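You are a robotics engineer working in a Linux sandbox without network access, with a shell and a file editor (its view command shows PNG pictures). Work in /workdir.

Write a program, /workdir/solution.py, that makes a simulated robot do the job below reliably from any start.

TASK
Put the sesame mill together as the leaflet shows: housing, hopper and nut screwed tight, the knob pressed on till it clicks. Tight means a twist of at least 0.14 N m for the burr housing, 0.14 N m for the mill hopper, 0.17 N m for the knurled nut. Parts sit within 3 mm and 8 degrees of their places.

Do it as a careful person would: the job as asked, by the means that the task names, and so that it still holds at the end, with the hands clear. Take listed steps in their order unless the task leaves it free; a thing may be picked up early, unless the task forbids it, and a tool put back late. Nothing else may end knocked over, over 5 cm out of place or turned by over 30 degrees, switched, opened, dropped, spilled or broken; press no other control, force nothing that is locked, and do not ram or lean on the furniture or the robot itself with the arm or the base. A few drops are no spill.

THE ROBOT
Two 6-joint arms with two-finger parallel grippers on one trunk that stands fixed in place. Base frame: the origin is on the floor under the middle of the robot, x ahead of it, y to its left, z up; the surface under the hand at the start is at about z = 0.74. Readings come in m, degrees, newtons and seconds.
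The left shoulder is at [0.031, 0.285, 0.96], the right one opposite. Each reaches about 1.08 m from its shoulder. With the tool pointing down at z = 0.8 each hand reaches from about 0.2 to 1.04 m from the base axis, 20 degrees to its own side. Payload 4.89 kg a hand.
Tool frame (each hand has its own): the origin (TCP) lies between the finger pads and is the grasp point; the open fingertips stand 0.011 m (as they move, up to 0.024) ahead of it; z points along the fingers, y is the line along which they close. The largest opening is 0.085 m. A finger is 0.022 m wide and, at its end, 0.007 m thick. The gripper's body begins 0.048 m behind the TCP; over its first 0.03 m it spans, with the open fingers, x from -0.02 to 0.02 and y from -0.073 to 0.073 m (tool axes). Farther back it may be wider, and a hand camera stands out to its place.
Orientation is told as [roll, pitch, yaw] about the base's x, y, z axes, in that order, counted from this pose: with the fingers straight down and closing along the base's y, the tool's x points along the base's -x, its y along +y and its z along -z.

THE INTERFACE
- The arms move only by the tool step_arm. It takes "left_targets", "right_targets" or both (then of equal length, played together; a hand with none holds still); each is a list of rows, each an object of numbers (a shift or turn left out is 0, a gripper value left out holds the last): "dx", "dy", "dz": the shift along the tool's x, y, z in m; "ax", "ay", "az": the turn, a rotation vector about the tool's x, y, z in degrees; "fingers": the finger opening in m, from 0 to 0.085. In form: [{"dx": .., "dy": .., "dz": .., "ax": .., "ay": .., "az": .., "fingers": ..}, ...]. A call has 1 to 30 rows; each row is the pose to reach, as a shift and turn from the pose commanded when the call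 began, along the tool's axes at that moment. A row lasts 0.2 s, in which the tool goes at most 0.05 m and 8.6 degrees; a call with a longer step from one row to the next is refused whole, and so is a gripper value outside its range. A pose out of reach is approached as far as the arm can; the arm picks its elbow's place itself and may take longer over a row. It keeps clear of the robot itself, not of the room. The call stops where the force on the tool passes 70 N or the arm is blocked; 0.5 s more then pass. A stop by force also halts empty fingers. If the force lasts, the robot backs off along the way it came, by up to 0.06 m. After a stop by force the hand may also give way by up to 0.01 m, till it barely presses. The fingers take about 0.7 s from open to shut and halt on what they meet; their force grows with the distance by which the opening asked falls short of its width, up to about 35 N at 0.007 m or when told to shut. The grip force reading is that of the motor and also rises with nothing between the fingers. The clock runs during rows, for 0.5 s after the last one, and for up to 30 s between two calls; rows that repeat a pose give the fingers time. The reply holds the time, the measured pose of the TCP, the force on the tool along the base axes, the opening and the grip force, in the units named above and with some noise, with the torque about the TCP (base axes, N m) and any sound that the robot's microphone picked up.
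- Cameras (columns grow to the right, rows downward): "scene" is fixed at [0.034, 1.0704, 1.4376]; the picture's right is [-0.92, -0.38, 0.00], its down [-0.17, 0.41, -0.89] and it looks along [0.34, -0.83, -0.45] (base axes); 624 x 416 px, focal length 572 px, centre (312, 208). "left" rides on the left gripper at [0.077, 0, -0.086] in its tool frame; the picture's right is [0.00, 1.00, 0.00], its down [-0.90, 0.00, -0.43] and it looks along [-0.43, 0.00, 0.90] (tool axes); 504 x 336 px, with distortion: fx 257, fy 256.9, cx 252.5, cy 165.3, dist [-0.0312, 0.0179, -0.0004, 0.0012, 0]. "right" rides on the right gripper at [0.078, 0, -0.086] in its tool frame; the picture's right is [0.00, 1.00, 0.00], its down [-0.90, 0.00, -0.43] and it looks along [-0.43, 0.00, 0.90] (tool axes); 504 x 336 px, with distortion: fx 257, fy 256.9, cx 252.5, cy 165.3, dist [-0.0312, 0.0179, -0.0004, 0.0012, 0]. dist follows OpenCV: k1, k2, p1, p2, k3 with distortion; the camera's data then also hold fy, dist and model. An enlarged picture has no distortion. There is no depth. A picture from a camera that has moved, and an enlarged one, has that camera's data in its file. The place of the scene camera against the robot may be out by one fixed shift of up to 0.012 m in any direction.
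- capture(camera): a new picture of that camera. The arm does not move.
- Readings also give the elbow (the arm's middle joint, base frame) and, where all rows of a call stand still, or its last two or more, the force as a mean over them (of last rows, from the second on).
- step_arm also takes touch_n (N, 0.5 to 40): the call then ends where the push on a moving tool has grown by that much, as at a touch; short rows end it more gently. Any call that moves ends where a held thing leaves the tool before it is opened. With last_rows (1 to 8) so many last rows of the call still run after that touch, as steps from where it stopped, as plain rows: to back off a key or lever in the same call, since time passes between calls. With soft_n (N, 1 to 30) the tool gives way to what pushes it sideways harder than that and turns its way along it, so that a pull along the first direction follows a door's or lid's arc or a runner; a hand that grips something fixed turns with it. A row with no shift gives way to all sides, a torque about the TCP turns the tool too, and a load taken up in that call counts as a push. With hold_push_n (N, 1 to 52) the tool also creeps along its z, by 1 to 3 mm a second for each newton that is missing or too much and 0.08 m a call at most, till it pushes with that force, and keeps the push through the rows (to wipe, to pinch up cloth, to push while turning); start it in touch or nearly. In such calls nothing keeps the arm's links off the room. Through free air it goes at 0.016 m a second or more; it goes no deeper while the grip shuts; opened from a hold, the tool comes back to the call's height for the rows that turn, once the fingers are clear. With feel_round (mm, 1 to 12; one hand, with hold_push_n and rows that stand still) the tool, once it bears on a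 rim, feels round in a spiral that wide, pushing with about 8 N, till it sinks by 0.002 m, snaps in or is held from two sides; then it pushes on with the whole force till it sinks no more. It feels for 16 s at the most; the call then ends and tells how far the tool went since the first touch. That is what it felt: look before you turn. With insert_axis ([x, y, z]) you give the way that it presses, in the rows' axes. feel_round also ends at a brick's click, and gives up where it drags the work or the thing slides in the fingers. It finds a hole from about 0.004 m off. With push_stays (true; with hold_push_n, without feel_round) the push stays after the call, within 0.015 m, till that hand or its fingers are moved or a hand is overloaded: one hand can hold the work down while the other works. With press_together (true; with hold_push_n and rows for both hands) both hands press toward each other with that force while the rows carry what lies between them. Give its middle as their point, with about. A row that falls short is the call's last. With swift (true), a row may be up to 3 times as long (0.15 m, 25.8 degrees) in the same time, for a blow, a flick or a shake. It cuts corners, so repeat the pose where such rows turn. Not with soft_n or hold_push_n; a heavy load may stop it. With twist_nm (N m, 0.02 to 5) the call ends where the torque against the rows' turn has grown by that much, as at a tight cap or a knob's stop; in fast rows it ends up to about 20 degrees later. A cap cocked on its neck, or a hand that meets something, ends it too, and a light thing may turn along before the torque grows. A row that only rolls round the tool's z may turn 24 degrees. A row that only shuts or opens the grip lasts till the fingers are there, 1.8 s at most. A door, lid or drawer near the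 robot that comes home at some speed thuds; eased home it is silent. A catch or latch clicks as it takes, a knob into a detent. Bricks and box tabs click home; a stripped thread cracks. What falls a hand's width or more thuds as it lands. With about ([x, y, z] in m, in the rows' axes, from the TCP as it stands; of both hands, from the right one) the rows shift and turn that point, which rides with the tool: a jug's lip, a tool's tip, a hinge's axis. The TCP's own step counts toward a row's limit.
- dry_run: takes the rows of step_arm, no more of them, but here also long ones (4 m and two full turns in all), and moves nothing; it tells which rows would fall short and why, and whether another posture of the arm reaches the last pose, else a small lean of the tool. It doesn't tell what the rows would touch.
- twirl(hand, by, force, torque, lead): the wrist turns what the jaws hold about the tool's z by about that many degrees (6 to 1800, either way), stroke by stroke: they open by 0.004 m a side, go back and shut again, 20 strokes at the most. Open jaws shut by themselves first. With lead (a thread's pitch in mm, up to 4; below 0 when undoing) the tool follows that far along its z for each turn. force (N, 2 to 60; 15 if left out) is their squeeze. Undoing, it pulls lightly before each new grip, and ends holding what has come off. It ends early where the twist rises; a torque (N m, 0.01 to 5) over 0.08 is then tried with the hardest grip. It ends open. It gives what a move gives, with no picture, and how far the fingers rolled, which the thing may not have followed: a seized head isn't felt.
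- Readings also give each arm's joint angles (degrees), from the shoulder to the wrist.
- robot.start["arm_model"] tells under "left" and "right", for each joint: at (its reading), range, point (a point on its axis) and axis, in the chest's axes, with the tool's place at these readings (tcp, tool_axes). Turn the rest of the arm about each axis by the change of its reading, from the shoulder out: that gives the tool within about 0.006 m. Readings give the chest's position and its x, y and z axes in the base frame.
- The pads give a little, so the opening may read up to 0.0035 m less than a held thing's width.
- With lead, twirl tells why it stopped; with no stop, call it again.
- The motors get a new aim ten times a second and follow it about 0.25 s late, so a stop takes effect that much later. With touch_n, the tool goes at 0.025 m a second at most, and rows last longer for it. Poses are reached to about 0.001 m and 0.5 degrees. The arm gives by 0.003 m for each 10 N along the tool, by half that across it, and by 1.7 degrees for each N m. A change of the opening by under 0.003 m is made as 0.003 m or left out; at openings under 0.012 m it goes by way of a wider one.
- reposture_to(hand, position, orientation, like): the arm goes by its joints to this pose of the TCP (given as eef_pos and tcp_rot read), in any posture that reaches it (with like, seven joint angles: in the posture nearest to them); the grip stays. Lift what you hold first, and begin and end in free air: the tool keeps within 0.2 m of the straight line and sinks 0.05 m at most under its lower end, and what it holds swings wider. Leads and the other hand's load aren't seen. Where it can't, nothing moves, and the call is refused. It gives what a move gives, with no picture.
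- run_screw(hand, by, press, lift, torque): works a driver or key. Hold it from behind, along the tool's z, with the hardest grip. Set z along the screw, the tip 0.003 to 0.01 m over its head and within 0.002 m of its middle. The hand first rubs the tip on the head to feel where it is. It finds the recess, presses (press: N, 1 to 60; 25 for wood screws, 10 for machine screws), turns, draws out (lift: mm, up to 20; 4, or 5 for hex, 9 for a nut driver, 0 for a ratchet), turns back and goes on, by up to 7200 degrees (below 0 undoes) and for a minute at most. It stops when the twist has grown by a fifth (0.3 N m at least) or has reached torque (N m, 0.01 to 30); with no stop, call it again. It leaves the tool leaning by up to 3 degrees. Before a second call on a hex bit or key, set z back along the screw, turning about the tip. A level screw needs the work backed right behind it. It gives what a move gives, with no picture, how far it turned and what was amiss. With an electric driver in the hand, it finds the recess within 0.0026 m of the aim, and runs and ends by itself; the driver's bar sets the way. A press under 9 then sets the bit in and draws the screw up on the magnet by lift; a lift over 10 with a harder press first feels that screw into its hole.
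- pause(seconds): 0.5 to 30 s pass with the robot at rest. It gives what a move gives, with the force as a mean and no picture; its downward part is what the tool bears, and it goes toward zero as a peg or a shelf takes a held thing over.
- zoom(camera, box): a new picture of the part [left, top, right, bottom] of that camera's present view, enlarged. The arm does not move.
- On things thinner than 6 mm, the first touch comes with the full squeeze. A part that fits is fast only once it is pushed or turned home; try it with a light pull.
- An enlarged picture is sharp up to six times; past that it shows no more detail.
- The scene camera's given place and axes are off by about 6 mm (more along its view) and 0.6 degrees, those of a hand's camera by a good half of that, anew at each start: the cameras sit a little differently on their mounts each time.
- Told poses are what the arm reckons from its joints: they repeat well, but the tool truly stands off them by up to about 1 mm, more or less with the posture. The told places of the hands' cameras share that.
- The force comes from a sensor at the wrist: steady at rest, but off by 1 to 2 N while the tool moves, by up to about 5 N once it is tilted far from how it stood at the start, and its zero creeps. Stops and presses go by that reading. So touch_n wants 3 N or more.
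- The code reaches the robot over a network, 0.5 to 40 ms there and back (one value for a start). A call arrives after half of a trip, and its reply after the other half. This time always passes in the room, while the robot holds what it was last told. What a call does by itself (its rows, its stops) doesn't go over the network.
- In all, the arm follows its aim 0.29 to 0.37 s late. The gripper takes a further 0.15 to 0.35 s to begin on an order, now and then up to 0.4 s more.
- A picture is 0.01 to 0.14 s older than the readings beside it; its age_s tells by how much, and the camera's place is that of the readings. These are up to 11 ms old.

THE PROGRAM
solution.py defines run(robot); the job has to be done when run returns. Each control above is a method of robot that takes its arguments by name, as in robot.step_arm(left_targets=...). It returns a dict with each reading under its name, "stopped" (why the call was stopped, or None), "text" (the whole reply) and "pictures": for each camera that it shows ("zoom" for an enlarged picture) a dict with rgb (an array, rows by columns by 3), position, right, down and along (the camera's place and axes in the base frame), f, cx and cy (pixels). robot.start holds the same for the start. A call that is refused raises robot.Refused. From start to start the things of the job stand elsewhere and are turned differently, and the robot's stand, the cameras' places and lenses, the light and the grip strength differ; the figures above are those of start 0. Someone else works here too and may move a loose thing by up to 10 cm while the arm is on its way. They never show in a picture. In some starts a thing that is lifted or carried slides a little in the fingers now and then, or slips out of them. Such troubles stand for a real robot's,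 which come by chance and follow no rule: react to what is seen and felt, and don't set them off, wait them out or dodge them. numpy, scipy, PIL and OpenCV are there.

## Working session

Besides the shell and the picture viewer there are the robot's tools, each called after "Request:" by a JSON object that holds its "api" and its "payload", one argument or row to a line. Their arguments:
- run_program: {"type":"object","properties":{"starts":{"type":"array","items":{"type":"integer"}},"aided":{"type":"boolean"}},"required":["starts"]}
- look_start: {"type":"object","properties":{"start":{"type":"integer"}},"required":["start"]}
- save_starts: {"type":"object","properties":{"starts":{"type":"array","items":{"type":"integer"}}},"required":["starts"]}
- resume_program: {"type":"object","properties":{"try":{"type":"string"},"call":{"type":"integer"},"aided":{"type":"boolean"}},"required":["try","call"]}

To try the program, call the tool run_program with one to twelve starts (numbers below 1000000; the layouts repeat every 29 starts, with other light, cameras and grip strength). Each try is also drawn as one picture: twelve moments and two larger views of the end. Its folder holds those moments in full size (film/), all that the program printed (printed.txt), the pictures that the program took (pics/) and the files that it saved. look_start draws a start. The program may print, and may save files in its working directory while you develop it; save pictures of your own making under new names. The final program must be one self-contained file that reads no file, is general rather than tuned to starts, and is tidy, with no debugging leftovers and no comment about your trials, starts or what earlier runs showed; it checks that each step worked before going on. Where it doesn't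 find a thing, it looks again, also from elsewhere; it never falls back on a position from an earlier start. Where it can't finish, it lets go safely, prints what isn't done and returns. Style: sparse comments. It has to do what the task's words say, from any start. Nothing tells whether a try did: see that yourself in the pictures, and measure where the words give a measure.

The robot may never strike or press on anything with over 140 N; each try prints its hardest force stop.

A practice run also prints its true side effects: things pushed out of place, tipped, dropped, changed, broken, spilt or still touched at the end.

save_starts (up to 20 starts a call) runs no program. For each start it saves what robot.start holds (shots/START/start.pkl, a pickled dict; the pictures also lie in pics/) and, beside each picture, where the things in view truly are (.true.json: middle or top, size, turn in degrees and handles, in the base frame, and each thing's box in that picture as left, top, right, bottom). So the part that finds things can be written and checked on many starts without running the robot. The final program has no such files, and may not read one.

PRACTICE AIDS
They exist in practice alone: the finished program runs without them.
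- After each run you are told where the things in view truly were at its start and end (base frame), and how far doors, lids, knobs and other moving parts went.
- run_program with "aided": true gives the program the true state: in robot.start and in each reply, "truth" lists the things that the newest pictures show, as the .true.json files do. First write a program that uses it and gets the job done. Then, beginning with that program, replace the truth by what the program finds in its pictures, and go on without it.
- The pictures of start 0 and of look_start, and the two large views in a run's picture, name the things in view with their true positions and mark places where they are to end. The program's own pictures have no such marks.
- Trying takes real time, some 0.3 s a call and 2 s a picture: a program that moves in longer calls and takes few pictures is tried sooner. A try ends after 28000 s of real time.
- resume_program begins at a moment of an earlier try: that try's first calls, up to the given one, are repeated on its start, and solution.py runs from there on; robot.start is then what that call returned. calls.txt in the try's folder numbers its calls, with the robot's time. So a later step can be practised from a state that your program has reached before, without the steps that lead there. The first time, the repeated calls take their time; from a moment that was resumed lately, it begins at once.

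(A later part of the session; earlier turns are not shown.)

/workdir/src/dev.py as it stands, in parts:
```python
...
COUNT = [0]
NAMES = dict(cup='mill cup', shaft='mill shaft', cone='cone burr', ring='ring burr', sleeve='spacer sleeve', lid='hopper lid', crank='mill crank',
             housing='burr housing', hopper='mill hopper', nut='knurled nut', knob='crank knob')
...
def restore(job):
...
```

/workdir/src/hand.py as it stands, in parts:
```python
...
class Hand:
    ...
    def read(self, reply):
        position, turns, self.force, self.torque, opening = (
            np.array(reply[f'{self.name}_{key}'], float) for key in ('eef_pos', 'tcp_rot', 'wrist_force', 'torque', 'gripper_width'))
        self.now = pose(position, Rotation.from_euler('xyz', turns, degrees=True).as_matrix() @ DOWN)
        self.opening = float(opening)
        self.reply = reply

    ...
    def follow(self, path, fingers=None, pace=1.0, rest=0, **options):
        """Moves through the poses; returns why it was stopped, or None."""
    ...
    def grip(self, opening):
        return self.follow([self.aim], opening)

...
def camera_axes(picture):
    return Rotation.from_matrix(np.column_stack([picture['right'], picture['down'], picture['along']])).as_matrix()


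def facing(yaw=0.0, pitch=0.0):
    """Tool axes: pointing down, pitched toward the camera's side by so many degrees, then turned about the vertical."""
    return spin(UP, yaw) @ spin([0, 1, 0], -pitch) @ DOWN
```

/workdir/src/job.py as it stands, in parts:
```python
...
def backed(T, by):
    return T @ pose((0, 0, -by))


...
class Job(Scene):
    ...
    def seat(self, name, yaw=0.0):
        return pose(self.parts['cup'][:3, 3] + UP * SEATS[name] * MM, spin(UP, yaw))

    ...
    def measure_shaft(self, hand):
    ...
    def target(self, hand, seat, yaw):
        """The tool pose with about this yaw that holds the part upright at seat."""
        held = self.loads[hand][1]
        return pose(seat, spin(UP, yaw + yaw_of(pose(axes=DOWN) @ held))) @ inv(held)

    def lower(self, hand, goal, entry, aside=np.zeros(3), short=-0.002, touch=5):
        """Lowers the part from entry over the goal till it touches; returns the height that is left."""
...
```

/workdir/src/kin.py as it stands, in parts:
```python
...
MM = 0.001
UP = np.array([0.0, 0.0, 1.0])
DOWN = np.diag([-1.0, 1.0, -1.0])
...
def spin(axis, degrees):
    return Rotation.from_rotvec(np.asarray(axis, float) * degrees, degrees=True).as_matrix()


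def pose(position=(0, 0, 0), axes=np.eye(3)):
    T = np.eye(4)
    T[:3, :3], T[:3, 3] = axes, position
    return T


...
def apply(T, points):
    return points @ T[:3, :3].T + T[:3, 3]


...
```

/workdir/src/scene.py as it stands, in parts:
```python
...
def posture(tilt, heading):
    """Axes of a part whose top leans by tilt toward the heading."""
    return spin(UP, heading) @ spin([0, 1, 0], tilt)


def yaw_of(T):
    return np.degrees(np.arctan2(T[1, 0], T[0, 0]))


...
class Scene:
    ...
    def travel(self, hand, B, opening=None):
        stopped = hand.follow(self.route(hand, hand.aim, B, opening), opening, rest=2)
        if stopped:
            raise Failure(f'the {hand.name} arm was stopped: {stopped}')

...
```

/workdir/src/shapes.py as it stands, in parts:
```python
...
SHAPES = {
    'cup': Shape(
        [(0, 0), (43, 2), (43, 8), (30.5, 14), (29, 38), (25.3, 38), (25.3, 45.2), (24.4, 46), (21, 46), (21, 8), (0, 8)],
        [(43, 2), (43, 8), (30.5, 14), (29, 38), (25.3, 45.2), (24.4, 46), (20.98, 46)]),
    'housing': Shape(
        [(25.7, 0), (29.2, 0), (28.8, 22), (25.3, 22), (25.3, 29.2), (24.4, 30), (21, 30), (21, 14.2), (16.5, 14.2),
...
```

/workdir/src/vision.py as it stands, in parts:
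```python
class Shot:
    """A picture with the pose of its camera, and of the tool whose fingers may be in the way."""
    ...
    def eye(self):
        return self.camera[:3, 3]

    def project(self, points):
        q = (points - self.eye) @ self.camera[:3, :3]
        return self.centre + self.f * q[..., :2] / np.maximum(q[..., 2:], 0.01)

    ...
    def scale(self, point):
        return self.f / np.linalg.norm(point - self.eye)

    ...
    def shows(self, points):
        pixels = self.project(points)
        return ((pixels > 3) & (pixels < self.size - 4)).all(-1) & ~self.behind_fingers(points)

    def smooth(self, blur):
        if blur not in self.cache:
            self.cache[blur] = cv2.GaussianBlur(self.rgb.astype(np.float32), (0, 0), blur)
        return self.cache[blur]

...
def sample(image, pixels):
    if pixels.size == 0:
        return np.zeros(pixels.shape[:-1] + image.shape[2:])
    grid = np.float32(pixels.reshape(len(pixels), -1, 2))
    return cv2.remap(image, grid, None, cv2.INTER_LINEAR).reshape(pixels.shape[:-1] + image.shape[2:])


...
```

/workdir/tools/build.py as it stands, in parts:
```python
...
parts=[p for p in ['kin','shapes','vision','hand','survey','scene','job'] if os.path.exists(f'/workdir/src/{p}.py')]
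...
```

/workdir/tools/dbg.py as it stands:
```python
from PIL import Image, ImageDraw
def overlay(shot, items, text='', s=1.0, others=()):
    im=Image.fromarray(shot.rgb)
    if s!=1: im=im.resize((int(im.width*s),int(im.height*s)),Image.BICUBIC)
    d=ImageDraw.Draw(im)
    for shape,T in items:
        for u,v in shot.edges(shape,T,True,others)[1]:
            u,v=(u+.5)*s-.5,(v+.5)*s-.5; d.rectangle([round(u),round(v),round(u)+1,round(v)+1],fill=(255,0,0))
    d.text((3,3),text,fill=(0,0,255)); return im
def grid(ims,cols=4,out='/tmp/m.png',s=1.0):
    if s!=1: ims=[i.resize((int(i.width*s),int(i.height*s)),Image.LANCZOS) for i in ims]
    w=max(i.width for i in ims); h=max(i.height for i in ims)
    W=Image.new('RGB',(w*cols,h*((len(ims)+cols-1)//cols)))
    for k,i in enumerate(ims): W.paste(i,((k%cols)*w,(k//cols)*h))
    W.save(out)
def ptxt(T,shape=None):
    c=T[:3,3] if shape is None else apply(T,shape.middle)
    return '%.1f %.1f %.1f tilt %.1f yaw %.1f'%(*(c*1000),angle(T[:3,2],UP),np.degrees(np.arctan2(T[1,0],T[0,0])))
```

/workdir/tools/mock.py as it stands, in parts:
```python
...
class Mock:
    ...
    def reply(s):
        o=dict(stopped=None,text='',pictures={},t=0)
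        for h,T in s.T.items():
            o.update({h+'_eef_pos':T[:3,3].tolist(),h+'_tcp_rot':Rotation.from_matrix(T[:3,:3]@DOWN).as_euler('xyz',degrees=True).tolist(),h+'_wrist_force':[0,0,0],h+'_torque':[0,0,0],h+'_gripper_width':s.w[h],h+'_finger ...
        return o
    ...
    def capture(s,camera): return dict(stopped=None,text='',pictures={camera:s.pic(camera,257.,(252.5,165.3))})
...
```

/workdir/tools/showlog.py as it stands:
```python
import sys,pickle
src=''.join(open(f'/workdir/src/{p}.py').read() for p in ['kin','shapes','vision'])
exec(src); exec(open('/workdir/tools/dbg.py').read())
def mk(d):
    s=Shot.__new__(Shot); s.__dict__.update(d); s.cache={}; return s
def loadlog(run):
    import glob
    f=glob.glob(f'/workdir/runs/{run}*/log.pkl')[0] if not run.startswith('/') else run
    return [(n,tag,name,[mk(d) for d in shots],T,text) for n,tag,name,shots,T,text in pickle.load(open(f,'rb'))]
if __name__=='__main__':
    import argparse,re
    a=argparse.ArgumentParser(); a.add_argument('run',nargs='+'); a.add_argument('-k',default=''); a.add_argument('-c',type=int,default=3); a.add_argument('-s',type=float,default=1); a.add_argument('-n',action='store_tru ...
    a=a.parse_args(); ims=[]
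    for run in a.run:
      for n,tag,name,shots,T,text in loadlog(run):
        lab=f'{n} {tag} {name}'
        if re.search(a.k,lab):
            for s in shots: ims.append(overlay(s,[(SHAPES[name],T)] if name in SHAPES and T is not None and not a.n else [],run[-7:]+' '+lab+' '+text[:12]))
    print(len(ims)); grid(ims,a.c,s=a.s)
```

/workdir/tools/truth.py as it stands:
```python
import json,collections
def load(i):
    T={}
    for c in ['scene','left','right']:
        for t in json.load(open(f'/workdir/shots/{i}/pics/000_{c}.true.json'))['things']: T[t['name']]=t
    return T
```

```bash
cd /workdir; cat > exp/e13.py <<'E'
def heard(R):
    return [l for l in R.reply['text'].split('\n') if 'heard' in l]


def main(robot):
    job = Job(robot)
    restore(job)
    COUNT[0] = 304
    L, R = job.hands
    for h in job.hands:
        h.read(robot.start)
        h.aim = h.now

    def things():
        return {t['name']: t for t in robot.capture(camera='left')['truth']}

    def truth():
        t = things()
        return ' '.join('%s%.0f/%s/%s' % (k[0], t[NAMES[k]]['yaw'], [round(z * 1000) for z in t[NAMES[k]]['foot_top_z']], t[NAMES[k]]['tilt']) for k in ('nut', 'shaft', 'crank') if NAMES[k] in t)
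    direction = yaw_of(job.parts['crank'])
    hub = job.parts['cup'][:3, 3] + UP * 0.127
    hold = backed(pose(apply(job.parts['crank'], np.array([0.057, 0, -0.005])), facing(direction - 180, 52)), 0.014)
    job.travel(L, backed(hold, 0.05), 0.04)
    L.follow([hold], touch_n=4)
    L.grip(0)
    print('clamped', L.opening, truth())
    axis = np.cross(spin(UP, direction)[:, 0], UP)
    A = L.aim
    for a in (4, 7, 8.5, 10):
        L.follow([pose(hub, spin(axis, a)) @ pose(-hub) @ A], pace=0.3, rest=1)
        t = things()
        print(a, truth(), L.force, t[NAMES['shaft']]['centre'] if NAMES['shaft'] in t else None)
        if t[NAMES['crank']]['tilt'] <= 1:
            break
    job.parts['shaft'] = job.seat('shaft', 30)
    job.measure_shaft(R)
    goal = job.target(R, apply(job.parts['shaft'], UP * 0.1) * [1, 1, 0] + UP * job.seat('nut')[2, 3], 90)
    job.lower(R, goal, 0.011)
    centre = (R.now @ job.loads[R][1])[:3, 3]
    print('centre', centre, truth())
    total = 0
    stalls = 0
    z0 = R.now[2, 3]
    for stroke in range(22):
        y0 = yaw_of(R.now @ pose(axes=DOWN))
        sweep = (y0 - 0 + 20) % 360 - 20
        if total < 1950:
            R.follow([R.aim @ pose((0, 0, sweep / 360 * MM), spin(UP, sweep))], rest=1)
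            total += sweep
            print('%.0f' % total, R.torque[2], R.force[2], truth())
        else:
            top = 0
            for k in range(int(round(sweep / 10))):
                R.follow([R.aim @ pose((0, 0, 10 / 360 * MM), spin(UP, 10))], pace=0.2, rest=1)
                total += 10
                top = max(top, R.torque[2])
                print('%.2f' % R.torque[2], end=' ')
            print('| %.0f' % total, truth())
            stalls += top > 0.28
            if stalls >= 3:
                break
        if stroke == 2:
            L.grip(0.016)
        R.grip(0.034)
        R.aim = R.now
        here = pose((*centre[:2], z0 - min(total, 2400) / 360 * MM), facing(0))
        R.follow([here])
        R.follow([here @ pose(axes=spin(UP, -80)), here @ pose(axes=spin(UP, -160))], rest=1)
        R.grip(0)
    for k in range(10):
        R.follow([R.aim @ pose(axes=spin(UP, -6))], pace=0.2, rest=1)
        print('back', R.torque[2], truth())
E
python tools/build.py --exp exp/e13.py --state runs/014_start18/state_nut_on.pkl
```

```text
(no output)
```

Request:
{"api": "resume_program", "payload": {
  "try": "014_start18",
  "call": 304,
  "aided": true
}}

```text
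start 18: the program ran to its end; ended at 851 s after 220 calls; force stops 0; side effects: sm crank is still touched; sm nut is still touched; picture: runs/029_start18/film.png
truly, at the start (base frame, m): mill cup middle [0.623, -0.077, 0.763], turned 54.0 degrees; mill shaft middle [0.64, 0.159, 0.803], turned -94.0 degrees; cone burr middle [0.607, 0.293, 0.762], turned -23.0 degrees; ring burr middle [0.748, 0.255, 0.752], turned 77.0 degrees; spacer sleeve middle [0.501, 0.447, 0.762], turned -14.0 degrees; hopper lid middle [0.498, -0.432, 0.757], turned 4.0 degrees; mill crank middle [0.664, -0.311, 0.768], turned -94.0 degrees; burr housing middle [0.462, 0.237, 0.764], turned 163.0 degrees; mill hopper middle [0.68, -0.442, 0.774], turned 82.0 degrees; knurled nut middle [0.571, -0.325, 0.757], turned -170.0 degrees; crank knob middle [0.676, -0.206, 0.752], turned -54.0 degrees; crank board middle [0.571, -0.343, 0.749], turned -94.0 degrees; burr board middle [0.556, 0.246, 0.752], turned -94.0 degrees; mill leaflet middle [0.855, -0.01, 0.873], turned -91.0 degrees
truly, at the end (base frame, m): mill cup middle [0.621, -0.064, 0.766], turned 56.0 degrees; mill shaft middle [0.621, -0.058, 0.835], turned -128.0 degrees; cone burr middle [0.621, -0.061, 0.808], turned -64.0 degrees; ring burr middle [0.621, -0.061, 0.807], turned -13.0 degrees; spacer sleeve middle [0.62, -0.058, 0.843], turned -25.0 degrees; hopper lid middle [0.62, -0.057, 0.855], turned 21.0 degrees; mill crank middle [0.623, -0.023, 0.871], turned 85.0 degrees; burr housing middle [0.621, -0.062, 0.796], turned -12.0 degrees; mill hopper middle [0.621, -0.06, 0.828], turned -96.0 degrees; knurled nut middle [0.62, -0.053, 0.885], turned -19.0 degrees; crank knob middle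 [0.676, -0.206, 0.752], turned -54.0 degrees; mill leaflet middle [0.855, -0.01, 0.873], turned -91.0 degrees; burr board middle [0.556, 0.246, 0.752], turned -94.0 degrees; crank board middle [0.571, -0.343, 0.749], turned -94.0 degrees
898]/1 s-90/[779, 887]/1 c91/[864, 883]/1
90 0.01 0.8 n-170/[881, 898]/1 s-107/[779, 887]/1 c91/[864, 883]/1
250 0.0 -0.6 n33/[881, 898]/1 s-108/[779, 887]/1 c90/[864, 883]/1
410 0.0 0.0 n-125/[880, 897]/0 s-109/[779, 887]/0 c90/[864, 883]/1
570 0.01 0.2 n78/[880, 897]/1 s-110/[779, 887]/1 c89/[863, 883]/2
730 0.03 0.7 n-80/[879, 896]/1 s-110/[779, 887]/1 c89/[863, 883]/1
891 0.02 0.5 n122/[879, 896]/1 s-110/[779, 887]/1 c90/[863, 883]/2
1051 0.03 0.2 n-37/[878, 896]/2 s-110/[779, 887]/2 c90/[863, 883]/2
1211 0.0 0.2 n165/[878, 895]/2 s-110/[779, 887]/2 c90/[863, 883]/2
1370 -0.01 0.4 n7/[878, 895]/2 s-109/[779, 887]/2 c90/[863, 883]/2
1531 -0.01 0.0 n-153/[877, 894]/1 s-110/[779, 887]/1 c90/[863, 883]/2
1691 0.0 -0.2 n48/[877, 894]/1 s-110/[779, 887]/1 c90/[863, 882]/1
1851 0.03 0.3 n-112/[876, 893]/1 s-110/[779, 887]/1 c89/[863, 882]/1
2011 0.01 0.2 n89/[876, 893]/1 s-110/[779, 887]/1 c89/[863, 882]/1
0.01 0.01 0.01 0.03 0.02 0.01 0.02 0.01 0.01 0.00 0.01 0.00 0.01 0.01 0.03 0.01 | 2171 n-69/[875, 893]/1 s-112/[779, 887]/1 c89/[863, 883]/1
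0.03 0.04 0.03 0.04 0.00 0.01 0.04 0.05 0.07 0.05 0.07 0.06 0.08 0.06 0.08 0.06 | 2331 n131/[875, 892]/1 s-115/[779, 887]/1 c88/[863, 882]/1
0.07 0.09 0.10 0.10 0.12 0.11 0.11 0.11 0.14 0.13 0.15 0.09 0.30 0.17 0.22 0.25 | 2491 n1/[875, 892]/1 s-121/[779, 887]/1 c85/[863, 882]/1
0.17 0.21 0.28 0.26 0.30 0.29 0.22 0.33 0.28 0.37 0.21 0.29 0.25 0.26 0.25 0.12 | 2651 n-15/[875, 892]/1 s-123/[779, 887]/1 c84/[863, 882]/1
0.30 0.30 0.18 0.32 0.29 0.35 0.21 0.12 -0.02 [497] STOP stopped in row 4 (right hand): the held thing left the tool; the commanded pose is now the measured one
0.01 0.02 -0.02 0.01 0.01 0.04 -0.01 | 2811 n-13/[876, 896]/8 s-122/[782, 891]/8 c92/[857, 886]/8
[505] STOP stopped in row 3 (left hand): the held thing left the tool; the commanded pose is now the measured one
back 0.02 n-15/[877, 897]/7 s-124/[782, 891]/7 c90/[857, 887]/7
back -0.01 n-20/[876, 896]/7 s-129/[781, 890]/7 c84/[858, 886]/7
back 0.01 n-24/[876, 896]/6 s-134/[781, 890]/6 c79/[857, 885]/6
back -0.02 n-25/[876, 896]/6 s-135/[781, 890]/6 c78/[858, 885]/6
back -0.03 n-26/[876, 896]/6 s-136/[781, 890]/6 c77/[858, 885]/7
back -0.09 n-24/[876, 896]/6 s-134/[781, 890]/6 c80/[858, 885]/6
back -0.08 n-23/[876, 896]/6 s-133/[781, 890]/6 c81/[858, 885]/6
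back -0.05 n-23/[876, 896]/6 s-133/[781, 890]/6 c81/[858, 885]/6
back -0.01 n-21/[876, 896]/6 s-131/[781, 890]/6 c83/[858, 885]/6
back -0.04 n-19/[876, 895]/6 s-128/[781, 890]/6 c85/[858, 885]/6
```

```bash
cd /workdir
python - <<'E'
exec(open('/workdir/tools/showlog.py').read().split("if __name__")[0])
L=loadlog('022')
ims=[]
for n,tag,name,shots,T,text in L[8:]:
    s=shots[0]
    im=s.rgb[120:260,120:260]
    ims.append(cv2.resize(im,None,fx=3,fy=3,interpolation=cv2.INTER_CUBIC))
    cv2.putText(ims[-1],name,(5,20),0,0.7,(0,0,255),2)
    print(name,s.eye.round(4),s.f, s.scale(np.array([.624,-.076,.876]))/1000, s.project(np.array([[.624,-.076+.009,.8757],[.624,-.076+.009,.8767]])).round(1).tolist())
rows=[np.hstack(ims[i:i+3]) for i in (0,3,6)]
cv2.imwrite('/tmp/m.png',np.vstack(rows)[...,::-1])
E
```

```text
1211 [0.6183 0.1081 0.8677] 1506.8 8.170996758143575 [[238.7, 168.2], [238.8, 177.5]]
1371 [0.6184 0.1081 0.8677] 1506.8 8.170996523195747 [[238.8, 168.2], [238.9, 177.5]]
1531 [0.6184 0.1081 0.8676] 1506.8 8.170990971053458 [[238.9, 168.1], [239.0, 177.3]]
1691 [0.6184 0.1081 0.8677] 1506.8 8.170994986965095 [[238.8, 168.2], [238.9, 177.4]]
1851 [0.6184 0.1081 0.8676] 1506.8 8.17099153208192 [[239.0, 168.1], [239.0, 177.4]]
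2011 [0.6184 0.1081 0.8676] 1506.8 8.170991885040713 [[238.9, 168.1], [239.0, 177.4]]
2171 [0.6184 0.1081 0.8676] 1506.8 8.170990229509387 [[238.8, 168.0], [238.9, 177.3]]
2331 [0.6182 0.1081 0.8676] 1506.8 8.17099283091135 [[238.2, 167.9], [238.3, 177.1]]
2491 [0.6186 0.1081 0.8676] 1506.8 8.17098085591584 [[239.8, 167.8], [239.9, 177.1]]
```

View /tmp/m.png

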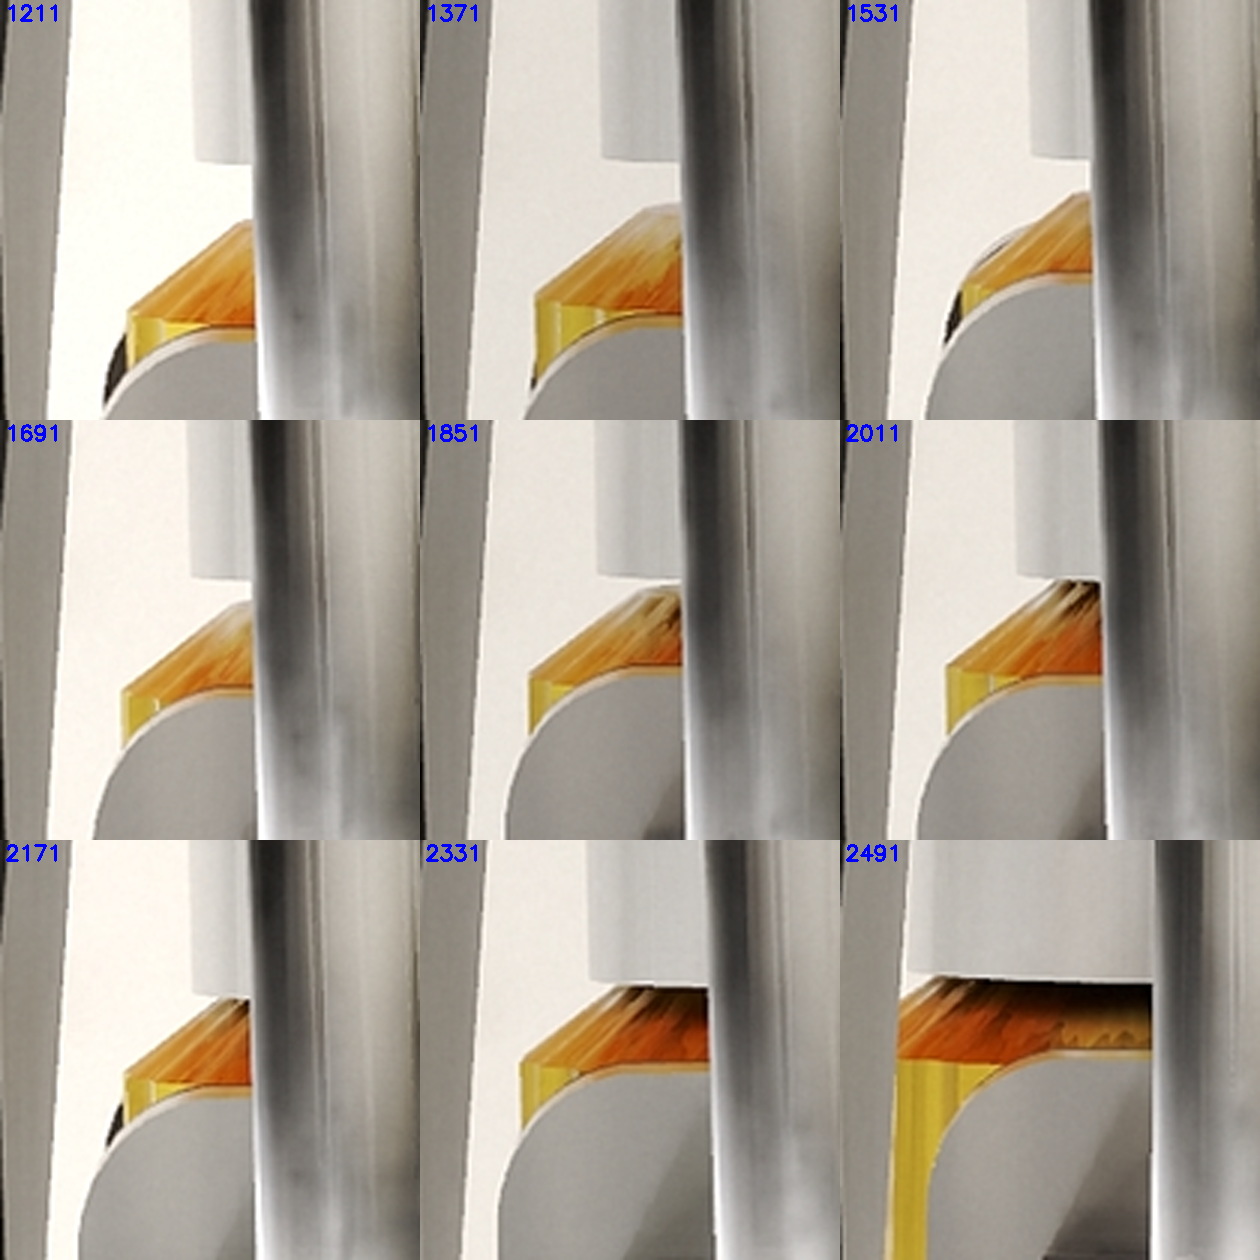

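```bash
cd /workdir
cat tools/dbg.py tools/truth.py tools/mock.py; cat runs/008_start0/solution.py | tail -40; python - <<'E'
import pickle,numpy as np,cv2
L=pickle.load(open('runs/008_start3/log.pkl','rb'))
print(len(L),[type(x) for x in L[0]], L[0][2].keys() if isinstance(L[0][2],dict) else None)
ims=[l[2]['rgb'] for l in L]
rows=[np.hstack(ims[i:i+4]) for i in (0,4)]
cv2.imwrite('/tmp/m.png',cv2.resize(np.vstack(rows)[...,::-1],None,fx=0.8,fy=0.8,interpolation=cv2.INTER_AREA))
E
```

```text
from PIL import Image, ImageDraw
def overlay(shot, items, text='', s=1.0, others=()):
    im=Image.fromarray(shot.rgb)
    if s!=1: im=im.resize((int(im.width*s),int(im.height*s)),Image.BICUBIC)
    d=ImageDraw.Draw(im)
    for shape,T in items:
        for u,v in shot.edges(shape,T,True,others)[1]:
            u,v=(u+.5)*s-.5,(v+.5)*s-.5; d.rectangle([round(u),round(v),round(u)+1,round(v)+1],fill=(255,0,0))
    d.text((3,3),text,fill=(0,0,255)); return im
def grid(ims,cols=4,out='/tmp/m.png',s=1.0):
    if s!=1: ims=[i.resize((int(i.width*s),int(i.height*s)),Image.LANCZOS) for i in ims]
    w=max(i.width for i in ims); h=max(i.height for i in ims)
    W=Image.new('RGB',(w*cols,h*((len(ims)+cols-1)//cols)))
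    for k,i in enumerate(ims): W.paste(i,((k%cols)*w,(k//cols)*h))
    W.save(out)
def ptxt(T,shape=None):
    c=T[:3,3] if shape is None else apply(T,shape.middle)
    return '%.1f %.1f %.1f tilt %.1f yaw %.1f'%(*(c*1000),angle(T[:3,2],UP),np.degrees(np.arctan2(T[1,0],T[0,0])))
import json,collections
def load(i):
    T={}
    for c in ['scene','left','right']:
        for t in json.load(open(f'/workdir/shots/{i}/pics/000_{c}.true.json'))['things']: T[t['name']]=t
    return T
"""kinematic mock with a crude renderer: catches crashes before real runs"""
import sys, pickle, os, numpy as np
G={}
exec(compile(open('/workdir/solution.py').read(),'solution.py','exec'),G)
globals().update({k:v for k,v in G.items() if not k.startswith('__')})
exec(open('/workdir/tools/truth.py').read())
class Mock:
    class Refused(Exception): pass
    def __init__(s,i):
        s.start=pickle.load(open(f'/workdir/shots/{i}/start.pkl','rb')); s.truth=load(i); s.start['truth']=list(s.truth.values())
        s.T={h:pose(s.start[h+'_eef_pos'],Rotation.from_euler('xyz',s.start[h+'_tcp_rot'],degrees=True).as_matrix()@DOWN) for h in('left','right')}
        s.m={h:inv(s.T[h])@pose(s.start['pictures'][h]['position'],camera_axes(s.start['pictures'][h])) for h in s.T}
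        s.w={h:0.085 for h in s.T}; s.n=0; s.rows=0; s.pics=0
        s.parts={}
        for k,n in NAMES.items():
            if n in s.truth:
                t=s.truth[n]; R=spin(UP,t['yaw']) if t['tilt']<45 else posture(t['tilt'],t['yaw'])
                s.parts[k]=pose(t['centre'],R)@pose(-SHAPES[k].middle-([0.032,0,0.003] if k=='crank' else np.zeros(3)))
        s.held={}
    def reply(s):
        o=dict(stopped=None,text='',pictures={},t=0)
        for h,T in s.T.items():
            o.update({h+'_eef_pos':T[:3,3].tolist(),h+'_tcp_rot':Rotation.from_matrix(T[:3,:3]@DOWN).as_euler('xyz',degrees=True).tolist(),h+'_wrist_force':[0,0,0],h+'_torque':[0,0,0],h+'_gripper_width':s.w[h],h+'_finger_force':0,h+'_mean force':[0,0,0]})
        return o
    def step_arm(s,**k):
        s.n+=1
        for h in s.T:
            rows=k.get(h+'_targets')
            if not rows: continue
            assert len(rows)<=30; s.rows+=len(rows)
            A=s.T[h]; P=A
            for r in rows:
                B=A@pose([r.get(x,0) for x in('dx','dy','dz')],spin([r.get(x,0) for x in('ax','ay','az')],1))
                t=turn_of(P[:3,:3].T@B[:3,:3])
                assert np.linalg.norm(B[:3,3]-P[:3,3])<=0.05 and np.linalg.norm(t)<=(24 if np.hypot(*t[:2])<1e-2 else 8.6),(r,t)
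                P=B
                if 'fingers' in r:
                    s.w[h]=r['fingers']
                    near=[n for n,T in s.parts.items() if n in GRIPS and np.linalg.norm(apply(inv(B),apply(T,UP*GRIPS[n][1]*MM))-[0,0,0.02])<0.015 and s.w[h]<GRIPS[n][0]*MM]
                    if h in s.held and s.w[h]>GRIPS[s.held[h][0]][0]*MM: del s.held[h]
                    elif h not in s.held and near: s.held[h]=(near[-1],inv(B)@s.parts[near[-1]])
                    if h in s.held: s.w[h]=GRIPS[s.held[h][0]][0]*MM
                if h in s.held: s.parts[s.held[h][0]]=B@s.held[h][1]
            s.T[h]=P
        o=s.reply()
        if 'twist_nm' in k:
            s.tw=getattr(s,'tw',0)+1
            if s.tw%3==0: o['stopped']='the torque grew by the amount asked'
        return o
    def pause(s,**k): return s.reply()
    def twirl(s,**k): return s.reply()
    def pic(s,h,f,c):
        s.pics+=1
        C=s.T[h]@s.m[h]; p=dict(position=C[:3,3],right=C[:3,0],down=C[:3,1],along=C[:3,2],f=f,cx=c[0],cy=c[1],rgb=np.zeros((332,504,3),np.uint8))
        sh=Shot(p,C,s.T[h],s.w[h]); im=np.full((332,504,3),60,np.uint8)
        a=np.linspace(0,2*np.pi,73); quads=[]
        for j,(n,T) in enumerate(s.parts.items()):
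            u=sh.project(apply(T,SHAPES[n].middle))
            if np.abs(u-[252,166]).max()>900: continue
            sec=SHAPES[n].section
            for (r0,z0),(r1,z1) in zip(sec,np.roll(sec,-1,0)):
                P0=apply(T,np.c_[r0*np.cos(a),r0*np.sin(a),z0+0*a]); P1=apply(T,np.c_[r1*np.cos(a),r1*np.sin(a),z1+0*a])
                Q=np.stack([P0[:-1],P0[1:],P1[1:],P1[:-1]],1); N=np.c_[(z1-z0)*np.cos(a[1:]),(z1-z0)*np.sin(a[1:]),(r0-r1)+0*a[1:]]@T[:3,:3].T; N=unit(N)
                for q,nn in zip(Q,N):
                    if nn@(sh.eye-q.mean(0))>0: quads.append((-np.linalg.norm(q.mean(0)-sh.eye),sh.project(q),140+60*nn[2]+int(z0*900)%50))
        for d,q,c in sorted(quads,key=lambda t:t[0]): cv2.fillConvexPoly(im,np.int32(np.clip(q,-9000,9000)*16),(c,c,c),cv2.LINE_8,4)
        p['rgb']=im; return p
    def capture(s,camera): return dict(stopped=None,text='',pictures={camera:s.pic(camera,257.,(252.5,165.3))})
    def zoom(s,camera,box):
        k=504/(box[2]-box[0]); assert box[0]>=0 and box[1]>=0 and box[2]<=504 and box[3]<=336,box
        return dict(stopped=None,text='',pictures={'zoom':s.pic(camera,257.*k,((252.5-box[0])*k,(165.3-box[1])*k))})
if __name__=='__main__':
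    os.makedirs('/tmp/mock',exist_ok=True); os.chdir('/tmp/mock')
    for i in sys.argv[1:]:
        m=Mock(int(i)); G['COUNT'][0]=0; G['run'](m); print('calls',m.n,'rows',m.rows,'pics',m.pics)
        size = abs(b - a)
        n = int(max(np.linalg.norm(B[:3, 3] - A[:3, 3]) / 0.03, (size[0] + size[3:].sum()) / 10, 0)) + 1
        return [self.from_polar(a + (b - a) * k / n) for k in range(1, n)] + [B]
import pickle
CAM=np.array([0.077,0,-0.086])
class Dev:
    def __init__(s,robot):
        s.robot=robot; s.last=robot.start
        s.K={h:Linkage(robot.start['arm_model'][h],np.array(robot.start['chest position'])) for h in('left','right')}
        s.aim={h:s.meas(h) for h in s.K}
    def meas(s,h): r=s.last; return pose(r[h+'_eef_pos'],Rotation.from_euler('xyz',r[h+'_tcp_rot'],degrees=True).as_matrix()@DOWN)
    def call(s,n,**k):
        o=getattr(s.robot,n)(**k)
        if 'left_eef_pos' in o: s.last=o
        if o['stopped']: print('STOP',n,o['stopped'])
        return o
    def follow(s,h,path,fingers=None,**k):
        pts=[];A=s.aim[h]
        for B in path:
            n=int(max(np.linalg.norm(B[:3,3]-A[:3,3])/0.045,np.linalg.norm(turn_of(A[:3,:3].T@B[:3,:3]))/8.4))+1
            pts+=[between(A,B,(i+1)/n) for i in range(n)]; A=B
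        for i in range(0,len(pts),30):
            rows=[]
            for B in pts[i:i+30]:
                E=inv(s.aim[h])@B
                r=dict(zip(['dx','dy','dz','ax','ay','az'],map(float,np.r_[E[:3,3],turn_of(E[:3,:3])])))
                if fingers is not None: r['fingers']=fingers
                rows.append(r)
            o=s.call('step_arm',**{h+'_targets':rows},**k); s.aim[h]=B
        return o
    def go(s,h,B,**k): return s.follow(h,s.K[h].arc(s.aim[h],B)+[B],**k)
def run(robot):
    d=Dev(robot); log=[]
    cup=[t for t in robot.start['truth'] if t['name']=='mill cup'][0]['centre']
    for x in (0.27,0.43,0.59,0.75):
        for h,s in (('left',1),('right',-1)):
            d.go(h,pose([x+0.077,s*0.27,1.06],DOWN))
            o=d.call('capture',camera=h); log.append((h,d.meas(h),o['pictures'][h]))
        if x+0.23>cup[0]+0.33: break
    pickle.dump(log,open('log.pkl','wb'))
8 [<class 'str'>, <class 'numpy.ndarray'>, <class 'dict'>] dict_keys(['position', 'right', 'down', 'along', 'f', 'cx', 'cy', 'fy', 'dist', 'model', 'age_s', 'rgb'])
```

View /tmp/m.png

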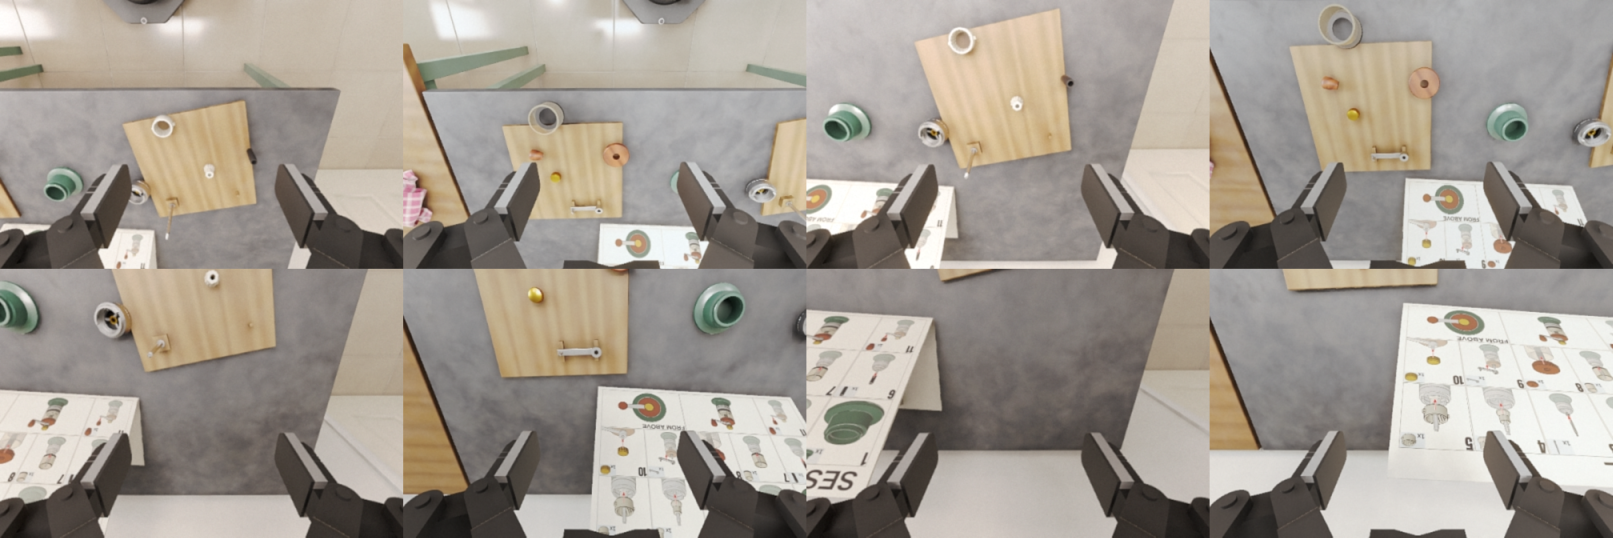

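```bash
cd /workdir; python - <<'E'
import numpy as np
exec(open('tools/truth.py').read())
np.set_printoptions(precision=3,suppress=True,linewidth=200)
for i in range(29):
    T=load(i)
    c=np.array(T['mill cup']['centre']) if 'mill cup' in T else None
    P=np.array([t['centre'] for n,t in T.items() if 'board' not in n and 'leaflet' not in n])
    lf=T.get('mill leaflet')
    b=[T.get(n) for n in('burr board','crank board')]
    print(i,len(T),c[:2],'x',P[:,0].min(),P[:,0].max(),'y',P[:,1].min(),P[:,1].max(),'leaf',lf and (np.array(lf['centre'][:2])-c[:2],lf['yaw'],lf['size']),[t and (np.array(t['centre'][:2]),t['yaw']) for t in b])
print(T['mill leaflet'],T['burr board'],T['mill crank'])
E
```

```text
0 14 [ 0.501 -0.068] x 0.24 0.635 y -0.538 0.377 leaf (array([0.228, 0.076]), -94.0, [0.42, 0.193, 0.265]) [(array([0.424, 0.24 ]), -90.0), (array([ 0.435, -0.33 ]), -87.0)]
1 14 [0.512 0.022] x 0.386 0.626 y -0.509 0.416 leaf (array([ 0.3  , -0.072]), -94.0, [0.42, 0.193, 0.265]) [(array([0.518, 0.309]), -86.0), (array([ 0.516, -0.322]), -98.0)]
2 14 [0.655 0.056] x 0.387 0.869 y -0.383 0.36 leaf (array([ 0.229, -0.017]), -94.0, [0.42, 0.193, 0.265]) [(array([0.555, 0.355]), -89.0), (array([ 0.557, -0.258]), -80.0)]
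3 14 [ 0.6   -0.069] x 0.42 0.673 y -0.427 0.376 leaf (array([ 0.259, -0.014]), -94.0, [0.42, 0.193, 0.265]) [(array([0.556, 0.255]), -79.0), (array([ 0.584, -0.361]), -88.0)]
4 13 [ 0.617 -0.103] x 0.41 0.67 y -0.57 0.284 leaf None [(array([0.583, 0.17 ]), -94.0), (array([ 0.562, -0.435]), -75.0)]
5 14 [0.507 0.007] x 0.255 0.511 y -0.367 0.385 leaf (array([ 0.222, -0.106]), -100.0, [0.42, 0.193, 0.265]) [(array([0.384, 0.249]), -90.0), (array([ 0.418, -0.306]), -90.0)]
6 14 [ 0.469 -0.079] x 0.312 0.582 y -0.378 0.368 leaf (array([0.308, 0.059]), -80.0, [0.42, 0.193, 0.265]) [(array([0.435, 0.203]), -89.0), (array([ 0.467, -0.377]), -86.0)]
7 14 [ 0.512 -0.062] x 0.408 0.627 y -0.451 0.354 leaf (array([ 0.297, -0.045]), -87.0, [0.42, 0.193, 0.265]) [(array([0.534, 0.249]), -87.0), (array([ 0.505, -0.361]), -94.0)]
8 13 [0.853 0.026] x 0.628 0.944 y -0.396 0.395 leaf None [(array([0.774, 0.34 ]), -90.0), (array([ 0.774, -0.259]), -94.0)]
9 14 [0.586 0.063] x 0.413 0.794 y -0.242 0.507 leaf (array([ 0.277, -0.013]), -93.0, [0.42, 0.193, 0.265]) [(array([0.577, 0.384]), -88.0), (array([ 0.568, -0.19 ]), -96.0)]
10 13 [0.7   0.037] x 0.477 0.761 y -0.395 0.449 leaf None [(array([0.637, 0.282]), -92.0), (array([ 0.597, -0.264]), -83.0)]
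11 14 [ 0.607 -0.056] x 0.381 0.64 y -0.447 0.471 leaf (array([0.204, 0.102]), -85.0, [0.42, 0.193, 0.265]) [(array([0.513, 0.265]), -87.0), (array([ 0.524, -0.29 ]), -90.0)]
12 14 [ 0.435 -0.056] x 0.28 0.599 y -0.469 0.34 leaf (array([ 0.282, -0.049]), -92.0, [0.42, 0.193, 0.265]) [(array([0.438, 0.189]), -91.0), (array([ 0.403, -0.387]), -90.0)]
13 14 [0.68  0.075] x 0.462 0.779 y -0.334 0.488 leaf (array([ 0.211, -0.03 ]), -89.0, [0.42, 0.193, 0.265]) [(array([0.589, 0.366]), -90.0), (array([ 0.602, -0.225]), -100.0)]
14 15 [ 0.612 -0.031] x 0.45 0.715 y -0.794 0.361 leaf (array([ 0.222, -0.054]), -93.0, [0.42, 0.193, 0.265]) [(array([0.514, 0.207]), -100.0), (array([ 0.527, -0.298]), -86.0)]
15 14 [0.416 0.022] x 0.282 0.703 y -0.468 0.349 leaf (array([ 0.324, -0.091]), -79.0, [0.42, 0.193, 0.265]) [(array([0.416, 0.274]), -79.0), (array([ 0.435, -0.332]), -90.0)]
16 14 [0.458 0.007] x 0.316 0.578 y -0.374 0.522 leaf (array([ 0.292, -0.013]), -85.0, [0.42, 0.193, 0.265]) [(array([0.463, 0.38 ]), -95.0), (array([ 0.474, -0.253]), -87.0)]
17 14 [ 0.461 -0.017] x 0.296 0.606 y -0.476 0.279 leaf (array([ 0.306, -0.022]), -87.0, [0.42, 0.193, 0.265]) [(array([0.455, 0.225]), -95.0), (array([ 0.476, -0.348]), -92.0)]
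18 14 [ 0.623 -0.077] x 0.462 0.748 y -0.442 0.447 leaf (array([0.232, 0.067]), -91.0, [0.42, 0.193, 0.265]) [(array([0.556, 0.246]), -94.0), (array([ 0.571, -0.343]), -94.0)]
19 14 [0.522 0.039] x 0.336 0.576 y -0.296 0.301 leaf (array([ 0.24 , -0.008]), -88.0, [0.42, 0.193, 0.265]) [(array([0.483, 0.332]), -89.0), (array([ 0.453, -0.252]), -97.0)]
20 13 [ 0.628 -0.015] x 0.458 0.663 y -0.546 0.36 leaf None [(array([0.566, 0.248]), -100.0), (array([ 0.577, -0.343]), -85.0)]
21 14 [ 0.456 -0.085] x 0.272 0.63 y -0.411 0.341 leaf (array([ 0.267, -0.013]), -97.0, [0.42, 0.193, 0.265]) [(array([0.398, 0.236]), -92.0), (array([ 0.419, -0.348]), -85.0)]
22 14 [ 0.6   -0.034] x 0.431 0.666 y -0.406 0.47 leaf (array([0.215, 0.074]), -89.0, [0.42, 0.193, 0.265]) [(array([0.518, 0.295]), -83.0), (array([ 0.538, -0.323]), -89.0)]
23 14 [0.536 0.059] x 0.383 0.643 y -0.391 0.597 leaf (array([0.302, 0.08 ]), -83.0, [0.42, 0.193, 0.265]) [(array([0.524, 0.395]), -93.0), (array([ 0.528, -0.238]), -93.0)]
24 14 [ 0.503 -0.06 ] x 0.331 0.58 y -0.5 0.446 leaf (array([0.279, 0.058]), -87.0, [0.42, 0.193, 0.265]) [(array([0.468, 0.236]), -91.0), (array([ 0.48 , -0.326]), -88.0)]
25 14 [ 0.67  -0.066] x 0.416 0.676 y -0.511 0.319 leaf (array([ 0.213, -0.07 ]), -92.0, [0.42, 0.193, 0.265]) [(array([0.578, 0.205]), -84.0), (array([ 0.566, -0.412]), -92.0)]
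26 14 [ 0.599 -0.098] x 0.465 0.664 y -0.604 0.404 leaf (array([ 0.27 , -0.001]), -102.0, [0.42, 0.193, 0.265]) [(array([0.565, 0.18 ]), -92.0), (array([ 0.574, -0.39 ]), -90.0)]
27 13 [0.62  0.092] x 0.509 0.753 y -0.29 0.528 leaf None [(array([0.613, 0.386]), -99.0), (array([ 0.624, -0.169]), -86.0)]
28 14 [0.58  0.077] x 0.419 0.656 y -0.356 0.372 leaf (array([ 0.246, -0.063]), -90.0, [0.42, 0.193, 0.265]) [(array([0.525, 0.355]), -93.0), (array([ 0.508, -0.25 ]), -99.0)]
{'name': 'mill leaflet', 'centre': [0.826, 0.014, 0.873], 'size': [0.42, 0.193, 0.265], 'yaw': -90.0, 'tilt': 0, 'foot_top_z': [0.74, 1.005], 'box': [274, 178, 517, 339]} {'name': 'burr board', 'centre': [0.525, 0.355, 0.752], 'size': [0.26, 0.28, 0.025], 'yaw': -93.0, 'tilt': 0, 'foot_top_z': [0.74, 0.765], 'box': [507, 126, 515, 144]} {'name': 'mill crank', 'centre': [0.603, -0.226, 0.768], 'size': [0.082, 0.019, 0.018], 'yaw': -99.0, 'tilt': 0, 'foot_top_z': [0.759, 0.777], 'box': [237, 108, 289, 126]}
```

```bash
cd /workdir; cat > tools/sv.py <<'E'
import sys,pickle,os,time
exec(''.join(open(f'/workdir/src/{p}.py').read() for p in ['kin','shapes','vision','hand','scene']+(['survey'] if os.path.exists('/workdir/src/survey.py') else [])))
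exec(open('/workdir/tools/dbg.py').read()); exec(open('/workdir/tools/truth.py').read())
np.set_printoptions(precision=2,suppress=True,linewidth=200)
NAMES = dict(cup='mill cup', shaft='mill shaft', cone='cone burr', ring='ring burr', sleeve='spacer sleeve', lid='hopper lid', crank='mill crank',
             housing='burr housing', hopper='mill hopper', nut='knurled nut', knob='crank knob')
def shots_of(i):
    return [Shot(p,pose(p['position'],camera_axes(p)),T,0.085) for h,T,p in pickle.load(open(f'/workdir/runs/008_start{i}/log.pkl','rb'))]
def true_parts(i):
    T=load(i); o={}
    for k,n in NAMES.items():
        t=T[n]; R=spin(UP,t['yaw']) if t['tilt']<45 else posture(t['tilt'],t['yaw'])
        o[k]=pose(t['centre'],R)@pose(-SHAPES[k].middle-([0.032,0,0.003] if k=='crank' else np.zeros(3)))
    return o
E
python - <<'E'
exec(open('/workdir/tools/sv.py').read())
import collections
D=collections.defaultdict(list); tiles=collections.defaultdict(list)
for i in range(12):
    P=true_parts(i); T=load(i)
    for s in shots_of(i):
        c=P['cup'][:3,3]
        pts=np.array([c+[dx,dy,0] for dx in(-.07,0,.07) for dy in(-.07,.07)])
        ok=s.shows(pts)
        if ok.sum()<2: continue
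        tab=np.median(sample(s.smooth(2),s.project(pts[ok])),0)
        def tone(col): l=np.log((col+5)/(tab+5)); return np.array([l[1],l[0]-l[1],l[2]-l[1]])
        D['table'].append(np.array([np.log(tab[1]/128),np.log(tab[0]/tab[1]),np.log(tab[2]/tab[1])]))
        for b in('burr board','crank board'):
            p=np.array(T[b]['centre'])+[[dx,dy,0] for dx in(-.08,0,.08) for dy in(-.08,0,.08)]
            ok=s.shows(p)
            if ok.sum()>3: D['board'].append(tone(np.median(sample(s.smooth(2),s.project(p[ok])),0)))
        for n,at in P.items():
            sh=SHAPES[n]; m=apply(at,sh.middle)
            if not s.shows(m[None])[0] or np.linalg.norm(m-s.eye)>0.56: continue
            a=np.linspace(0,6.28,12)[:-1]
            r=sh.radius*0.6 if n not in('lid','ring','housing','hopper','cup') else {'lid':.018,'ring':.0185,'housing':.024,'hopper':.022,'cup':.025}[n]
            z=sh.height*(0.95 if n in('lid','ring','housing','cup') else 0.5)
            if n=='shaft': p=apply(at,np.outer(np.linspace(.02,.09,8),UP))
            else: p=apply(at,np.c_[r*np.cos(a),r*np.sin(a),z+0*a])
            D[n].append(tone(np.median(sample(s.smooth(1),s.project(p)),0)))
            if len(tiles[n])<i*2+2:
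                u=s.project(m); tiles[n].append(cv2.resize(cv2.getRectSubPix(s.rgb,(48,48),tuple(map(float,u))),(72,72),interpolation=cv2.INTER_CUBIC))
for n,v in D.items():
    v=np.array(v); print(n,len(v),np.percentile(v,5,0),np.median(v,0),np.percentile(v,95,0))
rows=[np.hstack((t+[t[0]*0]*24)[:22]) for t in tiles.values()]
cv2.imwrite('/tmp/m.png',np.vstack(rows)[...,::-1])
E
```

```text
table 71 [ 0.04 -0.02 -0.03] [ 0.21  0.01 -0.  ] [0.37 0.07 0.05]
board 65 [ 0.04  0.07 -0.28] [ 0.14  0.1  -0.21] [ 0.24  0.13 -0.16]
shaft 33 [-0.13  0.06 -0.34] [-0.04  0.13 -0.2 ] [ 0.06  0.18 -0.11]
cone 29 [ 0.1  -0.   -0.09] [ 0.29  0.02 -0.05] [ 0.42  0.05 -0.03]
ring 27 [-0.34 -0.   -0.09] [ 0.18  0.02 -0.05] [ 0.43  0.05 -0.01]
sleeve 27 [-1.14  0.03 -0.19] [-0.78  0.09 -0.07] [-0.51  0.17  0.  ]
housing 26 [-0.09 -0.02 -0.06] [ 0.1   0.01 -0.01] [0.37 0.03 0.01]
cup 42 [-0.45 -0.25 -0.12] [-0.03 -0.12 -0.06] [ 0.05 -0.02  0.01]
lid 23 [-0.18  0.12 -0.42] [ 0.05  0.21 -0.23] [ 0.21  0.33 -0.06]
crank 29 [-0.07  0.01 -0.2 ] [ 0.1   0.06 -0.12] [ 0.22  0.11 -0.04]
hopper 27 [-0.17  0.02 -0.26] [-0.03  0.06 -0.12] [ 0.17  0.13 -0.05]
nut 28 [-0.13  0.09 -1.09] [ 0.05  0.15 -0.89] [ 0.25  0.21 -0.61]
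knob 30 [-0.33  0.19 -0.41] [-0.06  0.27 -0.31] [ 0.08  0.45 -0.18]
```

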